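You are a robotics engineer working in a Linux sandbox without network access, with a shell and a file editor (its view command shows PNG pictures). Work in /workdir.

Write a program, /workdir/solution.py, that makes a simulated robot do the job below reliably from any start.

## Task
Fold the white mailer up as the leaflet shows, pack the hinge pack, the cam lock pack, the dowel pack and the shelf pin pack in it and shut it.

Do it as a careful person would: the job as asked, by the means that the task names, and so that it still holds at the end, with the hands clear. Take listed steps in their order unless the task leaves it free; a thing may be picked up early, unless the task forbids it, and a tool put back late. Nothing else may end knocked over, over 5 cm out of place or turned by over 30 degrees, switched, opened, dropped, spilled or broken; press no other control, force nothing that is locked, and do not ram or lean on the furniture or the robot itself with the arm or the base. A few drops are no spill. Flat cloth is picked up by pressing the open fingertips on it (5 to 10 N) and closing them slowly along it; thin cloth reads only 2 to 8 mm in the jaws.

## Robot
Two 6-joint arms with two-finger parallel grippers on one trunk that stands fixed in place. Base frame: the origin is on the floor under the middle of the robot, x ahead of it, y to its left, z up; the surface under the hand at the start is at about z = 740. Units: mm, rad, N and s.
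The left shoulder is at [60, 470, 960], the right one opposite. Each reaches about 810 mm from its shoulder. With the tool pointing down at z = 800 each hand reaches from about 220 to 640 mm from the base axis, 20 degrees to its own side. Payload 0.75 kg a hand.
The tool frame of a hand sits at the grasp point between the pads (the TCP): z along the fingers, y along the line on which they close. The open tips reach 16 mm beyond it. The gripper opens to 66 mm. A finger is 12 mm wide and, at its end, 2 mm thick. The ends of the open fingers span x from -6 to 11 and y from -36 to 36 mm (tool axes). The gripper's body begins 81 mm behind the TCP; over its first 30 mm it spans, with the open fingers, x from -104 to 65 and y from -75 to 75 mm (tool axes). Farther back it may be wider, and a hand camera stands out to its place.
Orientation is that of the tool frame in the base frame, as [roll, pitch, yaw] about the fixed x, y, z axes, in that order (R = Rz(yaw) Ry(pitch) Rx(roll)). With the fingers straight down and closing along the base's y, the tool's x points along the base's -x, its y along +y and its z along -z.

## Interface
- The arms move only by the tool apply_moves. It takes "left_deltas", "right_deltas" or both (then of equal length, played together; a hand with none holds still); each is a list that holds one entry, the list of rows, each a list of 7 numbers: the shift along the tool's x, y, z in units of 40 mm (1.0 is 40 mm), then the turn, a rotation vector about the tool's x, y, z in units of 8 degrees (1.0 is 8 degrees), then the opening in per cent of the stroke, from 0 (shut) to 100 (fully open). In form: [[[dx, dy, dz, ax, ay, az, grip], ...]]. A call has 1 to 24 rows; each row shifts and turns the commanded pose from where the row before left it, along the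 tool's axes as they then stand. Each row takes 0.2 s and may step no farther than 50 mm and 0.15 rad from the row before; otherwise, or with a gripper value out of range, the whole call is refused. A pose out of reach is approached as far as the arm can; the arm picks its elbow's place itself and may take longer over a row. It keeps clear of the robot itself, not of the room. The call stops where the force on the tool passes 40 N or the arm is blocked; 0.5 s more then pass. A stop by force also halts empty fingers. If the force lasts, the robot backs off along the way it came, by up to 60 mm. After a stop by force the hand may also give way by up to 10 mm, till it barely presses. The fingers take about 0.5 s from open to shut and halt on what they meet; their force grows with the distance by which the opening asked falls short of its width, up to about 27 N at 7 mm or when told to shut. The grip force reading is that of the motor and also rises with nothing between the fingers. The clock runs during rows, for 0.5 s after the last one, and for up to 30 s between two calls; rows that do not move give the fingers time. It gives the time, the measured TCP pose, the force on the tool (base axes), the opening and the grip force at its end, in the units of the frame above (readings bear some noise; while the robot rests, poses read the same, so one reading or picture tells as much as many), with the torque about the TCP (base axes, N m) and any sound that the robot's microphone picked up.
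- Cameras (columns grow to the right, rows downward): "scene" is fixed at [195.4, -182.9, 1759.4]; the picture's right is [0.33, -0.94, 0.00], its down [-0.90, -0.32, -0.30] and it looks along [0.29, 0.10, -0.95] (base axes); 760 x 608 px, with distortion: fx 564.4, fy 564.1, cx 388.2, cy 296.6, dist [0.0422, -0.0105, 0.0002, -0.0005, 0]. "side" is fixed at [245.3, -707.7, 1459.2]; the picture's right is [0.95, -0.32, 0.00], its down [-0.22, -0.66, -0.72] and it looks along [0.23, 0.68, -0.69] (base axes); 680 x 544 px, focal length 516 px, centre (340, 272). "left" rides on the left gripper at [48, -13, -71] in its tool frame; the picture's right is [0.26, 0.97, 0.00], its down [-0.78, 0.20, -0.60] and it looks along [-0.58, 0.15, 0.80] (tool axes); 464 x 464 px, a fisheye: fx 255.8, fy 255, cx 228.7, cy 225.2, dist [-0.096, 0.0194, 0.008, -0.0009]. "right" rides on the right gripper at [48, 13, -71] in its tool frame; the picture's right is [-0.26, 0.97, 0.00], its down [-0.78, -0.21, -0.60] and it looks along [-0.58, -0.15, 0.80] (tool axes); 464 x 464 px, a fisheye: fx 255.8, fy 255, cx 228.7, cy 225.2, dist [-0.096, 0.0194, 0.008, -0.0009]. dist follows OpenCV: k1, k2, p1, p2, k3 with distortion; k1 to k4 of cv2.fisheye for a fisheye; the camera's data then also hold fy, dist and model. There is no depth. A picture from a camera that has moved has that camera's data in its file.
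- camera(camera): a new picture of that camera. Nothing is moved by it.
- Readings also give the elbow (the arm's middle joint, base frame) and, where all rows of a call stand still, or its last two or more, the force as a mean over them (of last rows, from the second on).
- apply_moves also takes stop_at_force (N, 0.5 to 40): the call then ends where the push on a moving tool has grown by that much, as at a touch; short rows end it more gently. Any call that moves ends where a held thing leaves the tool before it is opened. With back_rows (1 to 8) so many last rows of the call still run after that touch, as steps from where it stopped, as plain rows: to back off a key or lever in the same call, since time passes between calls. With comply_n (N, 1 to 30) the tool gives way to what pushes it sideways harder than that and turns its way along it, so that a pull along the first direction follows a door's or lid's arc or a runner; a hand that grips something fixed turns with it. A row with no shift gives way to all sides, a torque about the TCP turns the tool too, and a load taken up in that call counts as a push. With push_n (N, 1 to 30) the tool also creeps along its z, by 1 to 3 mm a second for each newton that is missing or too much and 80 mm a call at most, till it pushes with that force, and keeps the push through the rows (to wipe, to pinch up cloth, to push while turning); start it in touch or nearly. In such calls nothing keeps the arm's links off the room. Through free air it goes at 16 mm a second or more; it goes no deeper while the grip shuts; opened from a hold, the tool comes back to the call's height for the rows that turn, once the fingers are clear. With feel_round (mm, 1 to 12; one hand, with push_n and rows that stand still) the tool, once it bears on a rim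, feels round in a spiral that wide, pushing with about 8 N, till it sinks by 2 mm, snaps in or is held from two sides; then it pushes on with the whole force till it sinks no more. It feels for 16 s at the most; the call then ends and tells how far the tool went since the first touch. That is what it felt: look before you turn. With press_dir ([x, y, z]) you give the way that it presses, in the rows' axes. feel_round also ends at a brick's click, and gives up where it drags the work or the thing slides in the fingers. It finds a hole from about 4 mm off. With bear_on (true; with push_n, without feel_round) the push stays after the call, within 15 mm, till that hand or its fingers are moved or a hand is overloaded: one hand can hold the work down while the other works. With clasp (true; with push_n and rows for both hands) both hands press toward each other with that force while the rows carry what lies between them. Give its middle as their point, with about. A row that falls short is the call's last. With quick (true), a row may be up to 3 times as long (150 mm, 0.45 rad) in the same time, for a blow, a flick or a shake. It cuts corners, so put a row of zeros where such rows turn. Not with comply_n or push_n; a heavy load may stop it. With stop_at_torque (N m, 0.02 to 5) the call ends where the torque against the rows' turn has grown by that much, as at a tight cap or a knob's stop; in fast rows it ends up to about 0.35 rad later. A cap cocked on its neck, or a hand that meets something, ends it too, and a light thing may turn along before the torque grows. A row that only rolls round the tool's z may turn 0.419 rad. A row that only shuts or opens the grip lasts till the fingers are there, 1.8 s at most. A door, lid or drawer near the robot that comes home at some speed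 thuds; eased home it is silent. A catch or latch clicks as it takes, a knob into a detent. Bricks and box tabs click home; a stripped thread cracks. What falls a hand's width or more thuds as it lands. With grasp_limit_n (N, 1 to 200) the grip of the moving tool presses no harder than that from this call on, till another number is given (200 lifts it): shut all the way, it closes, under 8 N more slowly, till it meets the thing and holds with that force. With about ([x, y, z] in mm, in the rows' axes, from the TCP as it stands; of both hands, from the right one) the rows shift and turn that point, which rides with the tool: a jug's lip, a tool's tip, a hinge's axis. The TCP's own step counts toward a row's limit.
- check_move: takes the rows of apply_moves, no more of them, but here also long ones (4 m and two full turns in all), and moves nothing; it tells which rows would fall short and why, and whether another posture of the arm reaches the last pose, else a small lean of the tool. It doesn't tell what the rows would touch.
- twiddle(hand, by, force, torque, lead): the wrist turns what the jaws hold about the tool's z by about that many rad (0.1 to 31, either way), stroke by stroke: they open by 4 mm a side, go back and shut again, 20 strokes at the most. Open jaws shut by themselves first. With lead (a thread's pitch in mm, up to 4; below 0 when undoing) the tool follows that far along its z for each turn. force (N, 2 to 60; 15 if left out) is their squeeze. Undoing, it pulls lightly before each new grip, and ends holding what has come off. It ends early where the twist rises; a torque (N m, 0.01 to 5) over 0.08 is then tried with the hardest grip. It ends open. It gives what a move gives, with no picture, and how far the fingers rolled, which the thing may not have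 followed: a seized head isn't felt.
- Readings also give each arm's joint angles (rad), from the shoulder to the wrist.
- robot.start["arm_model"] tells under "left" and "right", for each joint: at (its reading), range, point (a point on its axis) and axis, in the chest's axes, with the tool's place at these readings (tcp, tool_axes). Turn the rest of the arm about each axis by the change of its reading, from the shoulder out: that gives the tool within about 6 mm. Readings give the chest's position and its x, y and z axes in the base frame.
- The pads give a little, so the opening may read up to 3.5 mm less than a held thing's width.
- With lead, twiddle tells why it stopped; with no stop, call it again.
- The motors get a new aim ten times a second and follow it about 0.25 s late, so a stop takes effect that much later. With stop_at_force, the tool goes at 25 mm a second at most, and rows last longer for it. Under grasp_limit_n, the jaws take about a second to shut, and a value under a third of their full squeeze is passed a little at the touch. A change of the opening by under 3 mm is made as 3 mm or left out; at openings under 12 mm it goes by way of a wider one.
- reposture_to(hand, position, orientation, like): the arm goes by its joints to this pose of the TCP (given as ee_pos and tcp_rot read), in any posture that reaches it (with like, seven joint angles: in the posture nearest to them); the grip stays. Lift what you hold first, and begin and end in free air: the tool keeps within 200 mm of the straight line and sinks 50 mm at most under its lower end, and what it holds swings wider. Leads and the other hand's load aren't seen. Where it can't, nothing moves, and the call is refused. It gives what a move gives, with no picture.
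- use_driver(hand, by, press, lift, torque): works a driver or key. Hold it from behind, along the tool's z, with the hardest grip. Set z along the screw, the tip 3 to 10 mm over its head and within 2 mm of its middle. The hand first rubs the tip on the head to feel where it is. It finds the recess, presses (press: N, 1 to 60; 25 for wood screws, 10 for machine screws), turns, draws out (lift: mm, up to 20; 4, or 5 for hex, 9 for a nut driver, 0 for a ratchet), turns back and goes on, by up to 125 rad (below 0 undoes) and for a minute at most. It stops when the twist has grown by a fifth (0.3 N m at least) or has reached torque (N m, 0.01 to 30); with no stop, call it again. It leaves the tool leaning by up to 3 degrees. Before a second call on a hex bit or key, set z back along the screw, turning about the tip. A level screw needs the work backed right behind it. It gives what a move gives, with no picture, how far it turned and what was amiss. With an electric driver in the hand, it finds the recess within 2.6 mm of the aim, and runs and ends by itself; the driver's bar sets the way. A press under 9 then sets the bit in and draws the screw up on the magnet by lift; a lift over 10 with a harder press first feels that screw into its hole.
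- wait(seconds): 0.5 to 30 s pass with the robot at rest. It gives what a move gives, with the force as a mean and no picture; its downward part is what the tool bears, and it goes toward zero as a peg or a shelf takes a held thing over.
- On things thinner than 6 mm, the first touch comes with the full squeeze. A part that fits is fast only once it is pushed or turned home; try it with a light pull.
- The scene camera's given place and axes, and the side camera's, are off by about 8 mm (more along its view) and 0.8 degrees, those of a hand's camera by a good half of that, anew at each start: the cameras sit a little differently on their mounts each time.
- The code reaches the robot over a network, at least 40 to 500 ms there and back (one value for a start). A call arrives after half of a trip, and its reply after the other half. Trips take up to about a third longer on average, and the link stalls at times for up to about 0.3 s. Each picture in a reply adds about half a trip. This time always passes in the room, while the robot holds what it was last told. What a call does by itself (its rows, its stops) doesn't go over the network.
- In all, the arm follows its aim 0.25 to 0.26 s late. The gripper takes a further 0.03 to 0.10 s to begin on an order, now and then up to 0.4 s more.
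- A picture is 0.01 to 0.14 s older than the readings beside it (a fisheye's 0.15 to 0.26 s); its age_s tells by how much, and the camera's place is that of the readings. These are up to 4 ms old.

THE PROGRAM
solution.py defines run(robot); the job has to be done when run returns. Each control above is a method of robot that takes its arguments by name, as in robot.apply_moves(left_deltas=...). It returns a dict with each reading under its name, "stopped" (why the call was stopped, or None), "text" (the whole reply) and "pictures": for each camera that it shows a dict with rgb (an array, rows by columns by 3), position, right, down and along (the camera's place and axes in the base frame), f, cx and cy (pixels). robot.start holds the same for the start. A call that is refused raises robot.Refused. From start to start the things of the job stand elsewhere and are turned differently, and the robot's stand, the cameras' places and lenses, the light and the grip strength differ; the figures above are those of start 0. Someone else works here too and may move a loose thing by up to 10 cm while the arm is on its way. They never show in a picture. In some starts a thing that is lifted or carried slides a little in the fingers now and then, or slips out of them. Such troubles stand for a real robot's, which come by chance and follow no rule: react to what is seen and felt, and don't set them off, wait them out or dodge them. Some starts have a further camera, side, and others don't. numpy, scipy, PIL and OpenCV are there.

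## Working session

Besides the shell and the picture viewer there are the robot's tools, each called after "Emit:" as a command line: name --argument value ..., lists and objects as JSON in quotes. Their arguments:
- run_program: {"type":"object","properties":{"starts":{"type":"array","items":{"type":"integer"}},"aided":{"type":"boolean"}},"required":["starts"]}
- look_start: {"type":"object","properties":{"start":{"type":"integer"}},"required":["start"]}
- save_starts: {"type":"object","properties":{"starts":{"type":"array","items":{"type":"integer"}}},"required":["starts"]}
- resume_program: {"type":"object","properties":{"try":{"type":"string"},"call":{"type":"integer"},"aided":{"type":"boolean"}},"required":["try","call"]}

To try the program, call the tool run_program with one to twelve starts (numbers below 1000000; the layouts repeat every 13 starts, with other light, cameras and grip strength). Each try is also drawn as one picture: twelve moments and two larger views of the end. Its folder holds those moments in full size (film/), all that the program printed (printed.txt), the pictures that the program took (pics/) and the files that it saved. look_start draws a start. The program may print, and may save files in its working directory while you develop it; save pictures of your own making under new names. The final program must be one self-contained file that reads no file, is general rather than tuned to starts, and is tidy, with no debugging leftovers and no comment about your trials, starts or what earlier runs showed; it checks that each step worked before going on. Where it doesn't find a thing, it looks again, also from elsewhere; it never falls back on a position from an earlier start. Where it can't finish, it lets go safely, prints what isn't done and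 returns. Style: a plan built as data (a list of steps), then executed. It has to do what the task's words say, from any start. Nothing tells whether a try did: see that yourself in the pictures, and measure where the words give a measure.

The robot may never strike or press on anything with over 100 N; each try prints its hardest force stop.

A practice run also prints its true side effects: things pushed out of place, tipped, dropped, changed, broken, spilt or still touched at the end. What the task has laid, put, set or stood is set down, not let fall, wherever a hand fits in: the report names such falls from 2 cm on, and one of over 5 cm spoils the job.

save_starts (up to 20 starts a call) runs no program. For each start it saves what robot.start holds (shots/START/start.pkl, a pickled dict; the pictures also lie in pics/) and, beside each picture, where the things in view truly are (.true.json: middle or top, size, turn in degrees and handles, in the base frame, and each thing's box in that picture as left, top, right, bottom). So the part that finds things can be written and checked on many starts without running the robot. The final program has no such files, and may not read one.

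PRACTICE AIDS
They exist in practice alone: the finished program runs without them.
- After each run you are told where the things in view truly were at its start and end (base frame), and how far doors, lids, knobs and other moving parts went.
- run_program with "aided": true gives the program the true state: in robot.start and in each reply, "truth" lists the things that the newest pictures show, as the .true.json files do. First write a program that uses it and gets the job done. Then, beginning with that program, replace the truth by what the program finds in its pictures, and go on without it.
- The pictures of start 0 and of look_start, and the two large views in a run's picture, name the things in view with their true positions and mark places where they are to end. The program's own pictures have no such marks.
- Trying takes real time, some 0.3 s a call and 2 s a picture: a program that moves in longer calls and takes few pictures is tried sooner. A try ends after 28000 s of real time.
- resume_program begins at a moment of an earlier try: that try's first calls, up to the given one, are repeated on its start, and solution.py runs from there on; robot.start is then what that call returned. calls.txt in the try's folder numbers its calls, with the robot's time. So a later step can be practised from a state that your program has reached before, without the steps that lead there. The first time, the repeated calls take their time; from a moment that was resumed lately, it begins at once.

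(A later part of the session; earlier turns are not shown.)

```bash
cd /workdir/dev; cat steps.py
```

```text
# ---------------------------------------------------------------- moving the mailer
def slide_blank(job, goal):
    """Drags the flat blank along the table under the fingers of both hands."""
    start, ways = job.mailer, {}
    count = int(max(np.hypot(goal.x - start.x, goal.y - start.y), 150 * abs(goal.yaw - start.yaw)) / 8) + 1
    poses = [Mailer(*pose) for pose in np.linspace((start.x, start.y, start.yaw), (goal.x, goal.y, goal.yaw), count + 1)]
    for hand in HANDS:
        R = aimed((0.1, 0.25 * SIDE[hand], -1), (-1, 0, 0))
        points = np.array([pose.at((125 * SIDE[hand], 48, CARD / 2 + 1)) for pose in poses])
        drag = np.gradient(points, axis=0)
        drag *= 1.6 / np.linalg.norm(drag, axis=1, keepdims=True)
        path = [Way(p, R, 0.0, 20.0, pull - 3 * UP) for p, pull in zip(points, drag)]
        ways[hand] = [lifted(path[0], 100, 40), lifted(path[0], 10), lifted(path[0], 0, 5), path[0]._replace(push=-3 * UP),
                      *path, path[-1], path[-1]]
    job.go('over the blank', **{hand: path[:2] for hand, path in ways.items()})
    job.go('slide', **{hand: path[2:] for hand, path in ways.items()})
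    job.mailer = Mailer(goal.x, goal.y, goal.yaw, start.folds)
    job.go('off the blank', **{hand: [lifted(path[-1], 0), lifted(path[-1], 10, 10), lifted(path[-1], 100)] for hand, path in ways.items()})


def front_grip(side, x, grip=0.0, wall=86.0, pivot=56.6, tilt=0.0, rise=0.0, pace=10.0, force=0.0):
    """The jaws round the upright front wall, with the mailer tilted up about a line across it."""
    turn, line = rx(-np.radians(tilt)), pivot * BACK
    point = on_panel('front', {'front': wall}, x, -56.6 - 36, 0.0)[0] + rise * UP
    way = side.way(line + turn @ (point - line), turn @ leaning(90 - wall, -BACK), -OUT, grip, None, pace)
    return way._replace(push=-force * UP)


def under_flap(side, x):
    """The way to the front wall beneath the overhanging tuck flap."""
    return [side.way((x, y, z), leaning(lean, -BACK), -heading(turn), 32.0, pace=pace)
            for y, z, lean, turn, pace in ((-80, 80, 22, 12, 40), (-62, 76, 24, 12, 12), (-57, 48, 16, 7, 12))]


def pinch_front(job, hand, x, wall=86.0):
    side, locked = job.side(hand), job.fold('right inner') > 45
    around = front_grip(side, x, 32.0 if locked else 44.0, wall, pace=12)
    way_in = under_flap(side, x) if locked else [lifted(around, 70, 40)]
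    job.go('pinch the front wall', **{hand: job.toward(hand, way_in[0]) + way_in[1:] + [around]
                                      + [around._replace(grip=20.0)] * 2 + [around._replace(grip=0.0)] * 3})


def hold_front(job, hand, x=35.0):
    """Pinches the front wall and bears down on it."""
    pinch_front(job, hand, x, 92.0)
    job.go('bear down', **{hand: [front_grip(job.side(hand), x, wall=92.0, force=force) for force in (7, 14)]})


def off_front(job, hand):
    side, on, locked = job.side(hand), job.here(hand), job.fold('right inner') > 45
    off = on._replace(grip=32.0 if locked else 40.0)
    way_out = under_flap(side, (on.p - side.origin) @ side.axes[:, 0])[::-1] if locked else [lifted(off, 60, 20)]
    job.go('off the front wall', **{hand: [on, on._replace(grip=14.0), off, off] + way_out
                                    + (job.away(hand, way_out[-1]) if locked else [job.ready(hand)])})


def lift_front(job, hand, pivot, degrees, x=24.0):
    """Lifts the mailer by its pinched front wall, so that a finger can get under its flaps. Gives the way down again."""
    side = job.side(hand)
    arc = [front_grip(side, x, pivot=pivot, tilt=tilt, pace=12) for tilt in np.linspace(0, degrees, 4)[1:]]
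    job.go('lift the mailer', **{hand: arc})
    return arc[-2::-1] + [front_grip(side, x, rise=8), front_grip(side, x, pace=3)]


def shift_mailer(job, goal, hand='left'):
    pinch_front(job, hand, 24.0)
    job.mailer = Mailer(goal.x, goal.y, goal.yaw, job.mailer.folds)
    job.go('set the mailer down', **{hand: lift_front(job, hand, 56.6, 5)})
    off_front(job, hand)


def bring_mailer(job, goal):
    """Moves the mailer to where the hands can work on it, unless it lies there."""
    for _ in range(4):
        if job.mailer.lies_at(goal, 17, 7):
            return
        (slide_blank if job.fold('front') < 70 else shift_mailer)(job, goal)
        job.observe()
    raise Mishap('the mailer would not move to its place')


# ---------------------------------------------------------------- folding the tray
def catch_ear(job, hand, hover):
    """Bends a flat front ear up so that it keeps a gap beneath it: one finger presses on the wall beside it,
    the other closes on its cut edge, hovering just above the table, and the hand tilts about the first."""
    side = job.side(hand)

    def way(degrees, width=66.0, grip=66.0, push=0.0, pace=8.0):
        return side.way((85, -79, CARD), leaning(-degrees, OUT), -BACK, width, -OUT, pace, -UP, push)._replace(grip=grip)

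    for level in np.degrees((hover + np.array([0, 0.8, 1.6]) - CARD) / 66):
        job.go('over the ear', **{hand: [lifted(way(level), 60, 40), lifted(way(level), 8), way(level, pace=4),
                                         way(level, push=7), way(level, push=14)]})
        if job.body.reply[hand + '_torque'] @ np.cross(side.axes @ OUT, UP) <= 0:
            break
        job.go('off the table', **{hand: [way(level), lifted(way(level), 8)]})
    job.go('close on the ear', squeeze=6, **{hand: [way(level, 62, 52, 14)] + [way(level, 59, 52, 14)] * 4})
    width = job.body.opening(hand)
    job.go('tilt', sliding=True, **{hand: [way(8, width, 52, 14, 6), way(32, width - 1, 50, 14, 12)]})
    job.go('off the ear', squeeze=200, sliding=True, **{
        hand: [way(32, width, 58, 4), way(32), way(32), lifted(way(16), 25, 20), lifted(way(0), 60)]})


def raise_front(job, hand):
    """Slips a finger under an ear and on under the front wall, and lifts that."""
    ear, other = hand + ' front ear', OTHER[hand]
    for hover in (0.6, 0.0, 1.2):
        if job.fold(ear) < 8:
            catch_ear(job, hand, hover)
            job.observe({ear: 16})
    if job.fold(ear) < 8:
        raise Mishap('an ear could not be lifted off the table')
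    side = job.side(hand)

    def sweep(angle, pace, force):
        point, normal = on_panel('front', {'front': angle}, 76, -103.6)
        return side.spatula(point, 35, 10, pace, normal, force)

    job.hold(other, (104, -20), leaning(25, OUT), force=15)
    job.go('under the ear', **{hand: [side.spatula((x, -101.6, z), 35, 10, pace) for x, z, pace in (
        (175, 50, 35), (158, 9, 15), (150, 5, 6), (130, 4, 6), (76, 4, 7))]})
    job.hold(other, (-40, -32), leaning(30, (1, 0.5, 0)), above=25)
    job.go('lift the front wall', **{hand: [sweep(a, 8, 6) for a in (15, 30, 45, 60, 75, 88, 94, 94)]})
    job.go('ease off', **{hand: [sweep(75, 12, 3), sweep(55, 12, 0), sweep(40, 12, 0), backed(sweep(40, 12, 0), 90, 20), job.ready(hand)]})
    job.let_go(other)


def straighten_ear(job, hand):
    """One finger holds the front wall upright while the other bends its ear back."""
    side = job.side(hand)

    def fork(y, turn, pace=8):
        return side.way((66, y, 39), UP, np.cross(heading(turn), UP), 66.0, -heading(turn), pace)

    job.go('astride the ear', **{hand: [lifted(fork(-108, 42), 60, 40), fork(-108, 42, 12)]})
    job.go('twist', **{hand: [fork(-85, 36), fork(-68, 16), fork(-67, -4, 12)]})
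    job.dwell(4)
    job.go('untwist', **{hand: [fork(-68, 16, 16), fork(-85, 30, 12), fork(-104, 36, 12), lifted(fork(-104, 36), 50)]})


def set_front(job, hand):
    """Bends the front wall so far over that it springs back to upright."""
    side, wrist, upto = job.side(hand), leaning(25, OUT), 140 + 3 * job.attempt

    def over(angle, force, pace=8):
        point, normal = on_panel('front', {'front': angle}, 28, -56.6 - 47)
        return side.way(point, wrist, -OUT, pace=pace, press=normal, force=force)

    job.hold(OTHER[hand], (35, 24), leaning(28, OUT), -OUT, 22)
    if job.fold(hand + ' front ear') > 3 and job.fold('front') < 65:
        straighten_ear(job, hand)
    before = side.way((28, -114, 34), wrist, -OUT, pace=12)
    job.go('before the front wall', **{hand: [lifted(before, 50), before]})
    job.go('push it over', **{hand: [side.way((28, -68, 42), wrist, -OUT, pace=8, press=BACK, force=5), over(105, 7), over(120, 7)]})
    job.go('push it over', **{hand: [over(130, 7), over(upto, 7)]})
    job.dwell(12)
    job.go('ease off', **{hand: [over(a, 0, 12) for a in (120, 100, 80)] + [backed(over(80, 0), 60), job.ready(hand)]})
    job.let_go(OTHER[hand])


def raise_back(job, hand):
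    """Lifts the back wall by the lid and bends it so far over that it springs back to upright."""
    side, other, first = job.side(hand), OTHER[hand], 45

    def sweep(angle, pace, force):
        point, normal = on_panel('lid', {'back': angle, 'lid': 4.0 * force}, 60, np.interp(angle, (60, 120), (236, 216)))
        return side.spatula(point, np.interp(angle, (5, 60, 100, 140), (33, 15, 15, 30)),
                            np.interp(angle, (10, 80, 140), (12, 25, 10)), pace, normal, force)

    if job.fold('back') < 22:
        pinch_front(job, other, 24.0)
        way_down = lift_front(job, other, 277, 22)
        job.go('under the lid', **{hand: [side.spatula((x, y, z), 33, 12, pace) for x, y, z, pace in (
            (140, 250, 70, 40), (105, 240, 6, 15), (62, 234, 4, 8))]})
        job.go('set the mailer down', **{other: way_down})
        off_front(job, other)
        job.hold(other, (0, -15), leaning(14, (1, -0.7, 0)), BACK, 26)
        for part in ((10, 20, 30), (45, 60), (75, 86)):
            job.go('lift the back wall', **{hand: [sweep(a, 16, 2.2) for a in part]})
        job.go('ease off', **{hand: [sweep(a, 25, 0) for a in (75, 60, 45, 36)]})
        job.let_go(other)
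    else:
        first = min(job.fold('back') - 12, 45)
        job.go('behind the lid', **{hand: [backed(sweep(first, 20, 0), 130, 40), sweep(first, 20, 0)]})
    job.hold(other, (178, 5), leaning(27, OUT), -OUT, 20, grip=60.0)
    job.go('push it over', **{hand: [sweep(a, 16, np.interp(a, (45, 90), (0, 2.4))) for a in (first, 45, 60, 75, 90, 105, 120, 133, 145)]})
    job.dwell(12)
    job.go('ease off', **{hand: [sweep(a, 25, 0) for a in (135, 120, 105, 90, 76)] + [backed(sweep(76, 20, 0), 110, 30), job.ready(hand)]})
    job.let_go(other)


def turn_ear(job, hand, wall):
    side, name, now = job.side(hand), 'right %s ear' % wall, job.fold('%s %s ear' % (hand, wall))
    end, turns = {'back': (1, (0, -10, -15, -15, -8, -8)), 'front': (-1, (-8, -8, -4, 0, 3, 3))}[wall]

    def behind(angle, force, pace=9):
        height, lean, turn, camera = (np.interp(angle, (-24, 10, 45, 75, 100, 132), values) for values in (
            (24, 24, 24, 24, 22, 15), (50, 50, 54, 54, 54, 54), turns, (225, 255, 255, 270, 270, 270)))
        point, normal = on_panel(name, {wall: 85, name: angle}, 95 + 40, end * (56.6 + height))
        return side.way(point, leaning(lean, heading(turn)), heading(camera), pace=pace, press=normal, force=force)

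    first = behind(min(now - 12, -26), 0, 20)
    job.go('turn an ear in', **{hand: job.toward(hand, backed(first, 70, 40)) + [first]
                                + [behind(a, 2.4) for a in (0, 25, 50, 75, 100, 116, 132 + 3 * job.attempt)]})
    job.dwell(6)
    job.go('ease off', **{hand: [behind(a, 0, 16) for a in (110, 85, 60)] + [backed(behind(60, 0), 70)]})


def turn_ears(job, hand):
    job.hold(OTHER[hand], (25, -8), leaning(13, (1, -0.8, 0)), BACK)
    for wall in ('back', 'front'):
        if job.fold('%s %s ear' % (hand, wall)) < 72:
            turn_ear(job, hand, wall)
    job.go('away', **{hand: [job.ready(hand)]})
    job.let_go(OTHER[hand])


def raise_side(job, hand):
    """Lifts a side flap off the table. The other hand is left holding the front wall upright."""
    side, other = job.side(hand), OTHER[hand]
    upright = [front_grip(job.side(other), 52.0, wall=91, force=force) for force in (0, 6, 12)]

    def sweep(angle, pace, force):
        point, normal = on_panel('right outer', {'right outer': angle}, 200, -30)
        return side.spatula(point, 33, 0, pace, normal, force)

    pinch_front(job, other, 52.0)
    if job.fold(hand + ' outer') > 36:
        job.go('bear down', **{other: upright})
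        return
    way_down = lift_front(job, other, 56.6, 10, 52.0)
    job.go('under the side flap', **{hand: [side.spatula((x, -38, z), 33, 0, pace) for x, z, pace in ((260, 70, 40), (240, 5, 15), (200, 3, 8))]})
    job.go('set the mailer down', **{other: way_down + upright})
    job.go('lift the side flap', **{hand: [sweep(a, 12, 3) for a in (15, 30, 45, 60, 75, 92)]})
    job.dwell(4)
    job.go('ease off', **{hand: [sweep(a, 20, 0) for a in (75, 60, 40)] + [backed(sweep(40, 20, 0), 40, 20), job.ready(hand)]})


def roll_over(job, hand):
    """The inner finger takes the side flap up and over the ears."""
    side = job.side(hand)

    def over(outer, apex, reach, lean, force, grip=50.0, stroke=0.0):
        top = min(0.75 * apex, 86)
        folds = {'right outer': outer, 'right top': top, 'right inner': apex - top}
        point, normal = on_panel('right inner', folds, 164.4 + reach, -8)
        way = side.way(point, leaning(lean, OUT) - 0.2 * BACK, BACK, grip, -OUT, 6, normal, force)
        return way._replace(push=way.push + side.axes @ Mailer(0, 0, 0, folds).along(OUT, 'right inner') * stroke)

    behind = over(26, 0, 40, 12, 0)._replace(pace=20)
    job.go('behind the side flap', **{hand: job.toward(hand, lifted(behind, 70)) + [behind]})
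    job.go('roll', **{hand: [over(48, 0, 36, 14, 0), over(70, 5, 32, 16, 1.5), over(90, 15, 28, 18, 4)]})
    job.go('roll', **{hand: [over(90, 40, 24, 18, 6), over(90, 65, 22, 18, 7, stroke=1), over(90, 90, 24, 16, 7, 46, 3)]})


def stand_back_up(job, hand):
    """Pushes the lid forward till the back wall stands upright, so that the rolled wall can pass it."""
    side = job.side(hand)
    job.go('stand the back wall up', **{hand: [side.way((60, y, z), leaning(35, OUT), -BACK, pace=pace) for y, z, pace in (
        (110, 250, 30), (110, 200, 20), (75, 200, 10), (30, 200, 6))]})
    job.go('off the lid', **{hand: [side.way((60, 90, z), leaning(35, OUT), -BACK, pace=pace) for z, pace in ((200, 10), (260, 20))]
                             + [job.ready(hand)]})


def latch_side(job, hand):
    """The jaws squeeze the rolled wall shut and stroke it down till its tabs click home."""
    side, clicks = job.side(hand), job.body.clicks

    def astride(z, grip, width, force=0.0, lean=0.0):
        return side.way((100.5 - width / 2, -8, z), leaning(lean, OUT) - 0.2 * BACK, BACK, grip, pace=5)._replace(push=-force * UP)

    def squeeze(z):
        return [astride(z, 34, 34), astride(z, 26, 26), astride(z, 0, 20), astride(z, 0, 14)] + [astride(z, 0, 10)] * 4

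    def on_top(z, force=0.0, pace=5.0):
        return side.way((93.5, -8, z), leaning(14, -BACK), -OUT, pace=pace, press=-UP, force=force)

    job.go('down the inner wall', **{hand: [astride(46, 42, 42, 5, 8), astride(30, 42, 42, 4, 2), astride(18, 42, 42, 2)]
                                     + [astride(13, 42, 42)] * 2})
    job.go('squeeze', sliding=True, **{hand: squeeze(13)})
    if job.body.opening(hand) > 11.5:
        job.go('squeeze', sliding=True, **{hand: [astride(13, 34, 26)] * 2 + squeeze(7)})
    for top in (13, 34):
        if top > 13:
            job.go('up the wall', sliding=True, **{hand: [astride(top, 22, 16)] + [astride(top, 0, 10)] * 4})
        job.go('stroke', squeeze=7, sliding=True, **{
            hand: [astride(top, 0, 10)] * 2 + [astride(top - 2, 0, 10, 5), astride(8, 0, 10, 9)] + [astride(4, 0, 10, 9)] * 2})
        job.go('open', squeeze=200, sliding=True, **{hand: [astride(6, 22, 16)] * 3})
        if job.body.clicks > clicks:
            break
    else:
        job.go('off the wall', **{hand: [astride(7, 66, 60)] * 3 + [backed(astride(7, 66, 60), 100, 10)]})
        raise Mishap('the tabs did not click')
    job.go('off the wall', **{hand: [astride(7, 36, 22)] * 2 + [backed(astride(7, 36, 22), 80, 15)]})
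    job.go('press the wall home', **{hand: [on_top(100, pace=20), on_top(75, pace=20), on_top(63)]
                                     + [on_top(61.5, force) for force in (6, 12, 18, 22, 22)]})
    job.go('away', **{hand: [on_top(62), on_top(72), on_top(120, pace=30), job.ready(hand)]})


def roll_side(job, hand):
    other = OTHER[hand]
    raise_side(job, hand)
    roll_over(job, hand)
    off_front(job, other)
    if job.fold(other + ' inner') < 45:
        stand_back_up(job, other)
    latch_side(job, hand)
```

```bash
cd /workdir/dev; cat carry.py lid.py plan.py
```

```text
# ---------------------------------------------------------------- handling the packs
PACK_LEAN, PACK_BITE, CLEARLY_SEEN = 20.0, 7.0, 0.55
HAND_CORNERS = np.array([(-104, 0, -96), (65, 0, -76), (30, 77, -97), (30, -77, -97), (-30, 77, -97), (-30, -77, -97)])


def hand_for(pack):
    return 'left' if pack.y > 0 else 'right'


def corners_of(name, pack):
    length, width, _ = PACKS[name][0]
    return np.array([(u * length / 2, v * width / 2, 0) for u in (-1, 0, 1) for v in (-1, 1)]) @ rz(pack.yaw).T + (pack.x, pack.y, 0)


def search_packs(job, *names):
    """Looks for packs on the table, from ever new places, till each has been seen clearly."""
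    found = {}
    for view in job.body.look_round():
        for name in names:
            pack = find_pack(view, name)
            if pack and (name not in found or pack.score > found[name].score):
                found[name] = pack
        if all(name in found and found[name].score > CLEARLY_SEEN for name in names):
            break
    for name in names:
        job.packs[name] = found.get(name)


def pack_grip(name, pack, yaw, lean):
    """The open jaws round a pack, with the hand camera toward one of its ends and the wrist leaning to the other.
    At the longest stretch they take it by its near end."""
    ahead = rz(yaw) @ OUT
    point = np.array([pack.x, pack.y, TABLE + pack.level + PACK_BITE]) + (18.0 if lean < -40 else 0.0) * ahead
    return Way(point, aimed(-leaning(lean, -ahead), ahead), min(PACKS[name][0][1] + 20, 66.0), 10.0)


def ease_of(arm, way):
    """How much room (about rad) a grip and the way down to it leave to the joints' stops and the robot's platform."""
    corners = way.p + HAND_CORNERS @ way.R.T
    platform = np.min(np.maximum(corners[:, 0] - 181, corners[:, 2] - 839)) / 100
    return min(arm.room(way.p, way.R), arm.room(way.p + 70 * UP, way.R), platform, 0.3)


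def choose_grip(job, name, leans):
    """The first lean at which a pack is within easy reach, and the better of its two ends."""
    pack = job.packs[name]
    arm = job.body.arms[hand_for(pack)]
    for lean in leans:
        ease, yaw = max((ease_of(arm, pack_grip(name, pack, yaw, lean)), yaw) for yaw in (pack.yaw, pack.yaw + np.pi))
        if ease > 0.05:
            return yaw, lean
    return None


def holds(job, hand, name):
    return -5 < job.body.opening(hand) - PACKS[name][0][1] < 3


def take_pack(job, name, leans):
    """Looks at a pack from just above, grips and lifts it. Gives the hand, and the pack's place and the lean of that grip."""
    for _ in range(4):
        pack = job.packs[name]
        choice = pack and choose_grip(job, name, leans)
        if not choice:
            break
        hand, (yaw, lean) = hand_for(pack), choice
        above = lifted(pack_grip(name, pack, yaw, lean), 55, 15)
        job.go('over the pack', **{hand: job.travel(hand, above) + [above] * 2})
        seen = find_pack(job.body.look(hand), name)
        if seen is None or seen.score < 0.5:
            search_packs(job, name)
            continue
        turn = (seen.yaw - yaw + np.pi / 2) % np.pi - np.pi / 2
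        job.packs[name] = seen = seen._replace(yaw=yaw + turn)
        if np.hypot(seen.x - pack.x, seen.y - pack.y) < 15 and abs(turn) < 0.25:
            around = pack_grip(name, seen, seen.yaw, lean)
            shut = around._replace(grip=0.0)
            job.go('grip', **{hand: [lifted(around, 30, 10), around, around] + [shut] * 4 + [lifted(shut, 12, 6)]})
            if holds(job, hand, name):
                return hand, seen, lean
            job.go('off the pack', **{hand: [around, around, above]})
    raise Mishap('the %s could not be picked up' % name)


def carry_pack(job, hand, name, origin, ways, goal):
    """Carries the held pack along the way points and sets it down. Where the way is blocked, it is put back."""
    ways = [way._replace(grip=0.0) for way in ways]

    def set_down(way):
        shut = way._replace(grip=0.0)
        job.go('set down', **{hand: [lifted(shut, 8, 10), lifted(shut, 0, 3)] + [shut._replace(push=-3 * UP)] * 2})
        job.go('let go', **{hand: [way._replace(grip=PACKS[name][0][1] + 9)] * 3})

    try:
        job.go('carry', **{hand: ways})
    except Mishap:
        if holds(job, hand, name):
            nearest = np.argmin([np.linalg.norm(way.p - job.here(hand).p) for way in ways])
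            job.go('carry back', **{hand: ways[nearest::-1]})
            set_down(origin)
        raise
    if not holds(job, hand, name):
        raise Mishap('the %s slipped out of the fingers' % name)
    set_down(goal)


def in_the_way(name, pack):
    """Whether a pack lies where the blank or the hands pass low over the table."""
    x, y, _ = np.abs(corners_of(name, pack).T)
    return bool(np.any((x < 635) & (y < 292) | (np.abs(x - 335) < 50) & (y < 378)))


def free_spot(job, hand, name, lean):
    """The nearest place that is out of the way and where the held pack is easy to take again."""
    pack, arm = job.packs[name], job.body.arms[hand]
    others = [other for key, other in job.packs.items() if key != name and other]
    spots = [Pack(x, -y * SIDE[hand], pack.yaw + turn) for x in range(280, 581, 20) for y in range(320, 481, 20)
             for turn in np.radians(np.arange(-90, 91, 30))]
    for spot in sorted(spots, key=lambda s: np.hypot(s.x - pack.x, s.y - pack.y) + 30 * abs(s.yaw - pack.yaw)):
        if (not any(in_the_way(name, spot._replace(x=spot.x + dx, y=spot.y + 10 * SIDE[hand])) for dx in (-8, 8))
                and all(np.hypot(spot.x - other.x, spot.y - other.y) > 105 for other in others)
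                and ease_of(arm, pack_grip(name, spot, spot.yaw, lean)) > 0.15
                and max(ease_of(arm, pack_grip(name, spot, spot.yaw + turn, PACK_LEAN)) for turn in (0, np.pi)) > 0.25):
            return spot
    return pack


def set_aside(job, name):
    """Moves a pack to a better place on the table."""
    hand, pack, lean = take_pack(job, name, [5, PACK_LEAN, -15, 35, -30, -45])
    job.packs[name] = spot = free_spot(job, hand, name, lean)
    origin, goal = (pack_grip(name, place, place.yaw, lean) for place in (pack, spot))
    carry_pack(job, hand, name, origin, [lifted(origin, 32, 10), lifted(goal, 32, 20)], goal)
    job.go('off the pack', **{hand: [lifted(job.here(hand), 55, 15)]})


def lies_aside(job, name):
    return bool(job.packs[name] and not in_the_way(name, job.packs[name]) and choose_grip(job, name, [PACK_LEAN]))


def make_room(job):
    for name in PACKS:
        if job.packs[name] and not lies_aside(job, name):
            set_aside(job, name)


def stow_pack(job, name, place):
    """Sets a pack down in the tray: on the floor at this x of the blank, or on the pack of this name."""
    if job.packs[name] and not choose_grip(job, name, [PACK_LEAN]):
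        set_aside(job, name)
    hand, pack, lean = take_pack(job, name, [PACK_LEAN])
    side, origin = job.side(hand), pack_grip(name, pack, pack.yaw, lean)
    x, level = (job.stowed[place].x, job.stowed[place].level + PACKS[place][0][2]) if place in PACKS else (place, CARD)
    x *= SIDE[hand]

    def way(x, y, z, pace):
        return side.way((x, y, z), leaning(lean, -BACK), BACK, None, pace=pace)

    into = [way(200, -22, 92, 15), way(x, -22, 92, 20), way(x, -8, 68, 10)]
    goal = way(x, 3, level + PACK_BITE, 10)
    carry_pack(job, hand, name, origin, [lifted(origin, 47, 12), way(330, -22, 54, 25), way(230, -22, 54, 25), *into, lifted(goal, 12, 10)], goal)
    job.go('out of the tray', **{hand: into[:0:-1] + job.away(hand, goal)})


def in_tray(job, name, pack):
    """A pack in the blank's coordinates, if it lies clear of the tray's walls."""
    p, R = job.mailer.frame()
    x, y, _ = (np.array([pack.x, pack.y, 0]) - p) @ R
    pack = pack._replace(x=x, y=y, yaw=pack.yaw - job.mailer.yaw)
    return pack if np.all(np.abs(corners_of(name, pack)[:, :2]) < (88, 56)) else None

# ---------------------------------------------------------------- shutting the lid
def bend_wing(job, hand):
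    """Pushes a wing of the lid so far round that it springs back to square."""
    side = job.side(hand)

    def behind(angle, force, pace=9.0):
        lid = job.fold('lid') + force * 3.6 * np.cos(np.radians(angle * 0.9))
        point, normal = on_panel('right wing', {**job.mailer.folds, 'lid': lid, 'right wing': angle}, 87.5 + 43, 115.3 + 66)
        turn = np.interp(angle, (0, 45, 90, 160), (20, 0, -10, -34))
        return side.way(point, leaning(70, heading(turn)), -BACK, pace=pace, press=normal, force=force)

    first, upto = job.fold(hand + ' wing') - 26, 156 + 5 * job.attempt
    hold_front(job, OTHER[hand])
    job.go('behind the wing', **{hand: job.toward(hand, backed(behind(first, 0), 70, 40)) + [behind(first, 0, 20)]})
    job.go('bend the wing', **{hand: [behind(a, 3.0) for a in (0, 25, 50, 75, 100, 120, 140, upto) if a > first]})
    job.dwell(6)
    job.go('ease off', **{hand: [behind(a, 0, 14) for a in (140, 115, 90, 70)] + [backed(behind(70, 0), 70), job.ready(hand)]})
    off_front(job, OTHER[hand])


def bend_flap(job, hand):
    """Pinches the tuck flap by its corner and turns it over."""
    side, first = job.side(hand), job.fold('flap')

    def pinch(angle, grip=0.0, pace=10.0):
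        folds = {**job.mailer.folds, 'flap': angle}
        along = Mailer(0, 0, 0, folds).along(BACK, 'flap')
        return side.way(on_panel('flap', folds, 54, 225.5 + 17, 0.0)[0], 0.47 * along + 0.88 * OUT, along, grip, pace=pace)

    hold_front(job, OTHER[hand])
    job.go('pinch the flap', **{hand: job.toward(hand, backed(pinch(first, 40), 100, 30)) + [pinch(first, 40, 15)] * 2 + [pinch(first)] * 3})
    job.go('bend the flap', sliding=True, **{hand: [pinch(a, pace=20) for a in (20, 40, 60, 80, 94 + 4 * job.attempt) if a > first]})
    job.dwell(4)
    job.go('ease off', sliding=True, **{hand: [pinch(a, pace=30) for a in (75, 52)] + [pinch(52, 24)] * 3})
    job.go('off the flap', **{hand: [backed(pinch(52, 24), 70, 15)] + job.away(hand, pinch(52))})
    off_front(job, OTHER[hand])


def tuck_lid(job, hand, x=-28.0):
    """The jaws go over the lid's front crease: one finger steers the tuck flap in while the other brings the lid down."""
    side = job.side(hand)

    def jaws(point, finger, lean, grip, push):
        wrist = leaning(lean, -BACK) + 0.3 * OUT
        way = side.way(point, wrist, np.cross(wrist, leaning(90 + lean, -BACK)), grip, finger, 7.0)
        return way._replace(push=side.axes @ (0.0, *push))

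    def on_flap(lid, flap, push=(0.0, 0.0)):
        lean = lid - np.degrees(np.arccos((29 * np.sin(np.radians(flap)) + 2) / 42))
        return jaws(on_panel('flap', {'back': 90, 'lid': lid, 'flap': flap}, x, 225.5 + 29)[0], -BACK, max(lean, 0), 42.0, push)

    def on_lid(lid, lean, grip, force):
        point, normal = on_panel('lid', {'back': 90, 'lid': lid}, x, 225.5 - 40)
        return jaws(point, BACK, lean, grip, force * normal[1:])

    first = on_flap(job.fold('lid'), job.fold('flap'))
    over = lifted(first, 22, 30)
    job.go('over the flap', **{hand: job.toward(hand, over._replace(p=over.p + side.axes @ (190, -20, 0))) + [over, lifted(first, 6, 10)]})
    job.follow('steer the flap in', hand, [on_flap(*pose) for pose in (
        (10, 68), (18, 77, (0, -1)), (27, 86, (0, -2)), (36, 95, (0, -2)), (44, 104, (2, -3)), (50, 112, (3, -3)), (55, 117, (3, -3)),
        (60, 118, (3, -3)), (65, 116, (3, -3)), (69, 112, (2, -3))) if pose[0] > job.fold('lid')])
    job.follow('bring the lid down', hand, [on_lid(70, 20, 54, 5), on_lid(71, 16, 66, 6), on_lid(76, 10, 66, 7), on_lid(80, 6, 66, 8)])
    job.go('off the lid', **{hand: [lifted(job.here(hand), 6, 4), lifted(job.here(hand), 75, 12), job.ready(hand)]})


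def press_lid(job, hand):
    side, lid = job.side(hand), job.fold('lid')

    def on_lid(angle, force):
        point = on_panel('lid', {'back': 90, 'lid': angle}, 20, 225.5 - 16)[0]
        return side.way(point, leaning(12, OUT), -BACK, pace=6, press=-UP, force=force)

    job.go('over the lid', **{hand: job.toward(hand, lifted(on_lid(lid, 0), 40)) + [lifted(on_lid(lid, 0), 6, 12)]})
    job.follow('press the lid home', hand, [on_lid(angle, force + job.attempt) for angle, force in ((82, 2), (87, 3), (90, 4), (90.5, 4))])
    job.dwell(8)
    job.go('off the lid', **{hand: [lifted(job.here(hand), 4, 4), lifted(job.here(hand), 60, 20), job.ready(hand)]})
    job.dwell(10)

# ---------------------------------------------------------------- checking
def mailer_found(job):
    return job.mailer is not None


def packs_found(job):
    return all(job.packs.get(name) for name in PACKS)


def room_made(job):
    search_packs(job, *PACKS)
    job.observe()
    return all(lies_aside(job, name) for name in PACKS)


def folded(job, folds):
    """folds: for each crease that has been worked on, the angle to hope for and the least that will do."""
    job.observe({name: usual for name, (usual, _) in folds.items()})
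    return all(least is None or job.fold(name) >= least for name, (_, least) in folds.items())


def stowed(job, name):
    levels = [CARD] + [pack.level + PACKS[other][0][2] for other, pack in job.stowed.items() if pack.level == CARD]
    seen = [pack and in_tray(job, name, pack) for pack in (find_pack(view, name, levels) for view in job.observe())]
    seen = [pack for pack in seen if pack and pack.score > 0.45]
    if seen:
        job.stowed[name] = max(seen, key=lambda pack: pack.score)
    else:
        search_packs(job, name)
    return bool(seen)


# ---------------------------------------------------------------- the plan
# A step: what it does, where the mailer has to lie for it, the action and the check, each with its arguments.
Step = namedtuple('Step', 'what place action check')
ATTEMPTS = 4
PLAN = [
    Step('find the mailer', None, (calibrate,), (mailer_found,)),
    Step('find the packs', None, (search_packs, *PACKS), (packs_found,)),
    Step('make room', None, (make_room,), (room_made,)),
    Step('raise the front wall', ASKEW, (raise_front, 'left'), (folded, {'front': (48, 30), 'left front ear': (18, None)})),
    Step('set the front wall upright', ASKEW, (set_front, 'left'), (folded, {'front': (84, 76), 'left front ear': (-18, None)})),
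    Step('raise the back wall', ASKEW, (raise_back, 'right'), (folded, {'back': (82, 72), 'lid': (9, None)})),
    *[Step('turn the %s ears in' % hand, SQUARE, (turn_ears, hand), (folded, {
        hand + ' front ear': (80, 62), hand + ' back ear': (80, 62), 'front': (80, None), 'back': (78, None)})) for hand in HANDS],
    *[Step('roll the %s side wall' % hand, SQUARE, (roll_side, hand), (folded, {
        hand + ' outer': (90, 84), hand + ' top': (90, 80), hand + ' inner': (89, 80), hand + ' front ear': (90, None),
        hand + ' back ear': (90, None), 'front': (89, None), 'back': (89, None), 'lid': (7, None)})) for hand in HANDS],
    *[Step('pack the ' + name, SQUARE, (stow_pack, name, place), (stowed, name)) for name, place in (
        ('hinge pack', -28.0), ('cam lock pack', 30.0), ('dowel pack', 'hinge pack'), ('shelf pin pack', 'cam lock pack'))],
    Step('fold the left wing', SQUARE, (bend_wing, 'left'), (folded, {'left wing': (95, 88)})),
    Step('fold the tuck flap', SQUARE, (bend_flap, 'right'), (folded, {'flap': (52, 42)})),
    Step('fold the right wing', SQUARE, (bend_wing, 'right'), (folded, {'right wing': (95, 88)})),
    Step('tuck the lid in', None, (tuck_lid, 'right'), (folded, {'lid': (80, 68), 'flap': (98, 84)})),
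    Step('press the lid shut', None, (press_lid, 'right'), (folded, {'lid': (90, 88), 'flap': (90, None)})),
]


def carry_out(job, step):
    """Tries a step till its check holds."""
    (action, *arguments), (check, *wanted) = step.action, step.check
    for job.attempt in range(ATTEMPTS):
        try:
            if step.place:
                bring_mailer(job, step.place)
            action(job, *arguments)
        except Mishap as mishap:
            print('Trouble while trying to %s: %s.' % (step.what, mishap))
            job.retreat()
        if check(job, *wanted):
            return
    raise Unfinished('it did not work in %d attempts' % ATTEMPTS)


def run(robot):
    job = Job(robot)
    for number, step in enumerate(PLAN):
        try:
            carry_out(job, step)
        except (Mishap, Unfinished) as trouble:
            with suppress(Mishap):
                job.retreat()
            print('Could not %s: %s.' % (step.what, trouble))
            print('Not done: %s.' % '; '.join(step.what for step in PLAN[number:]))
            return
    print('The mailer is folded, packed and shut.')
```

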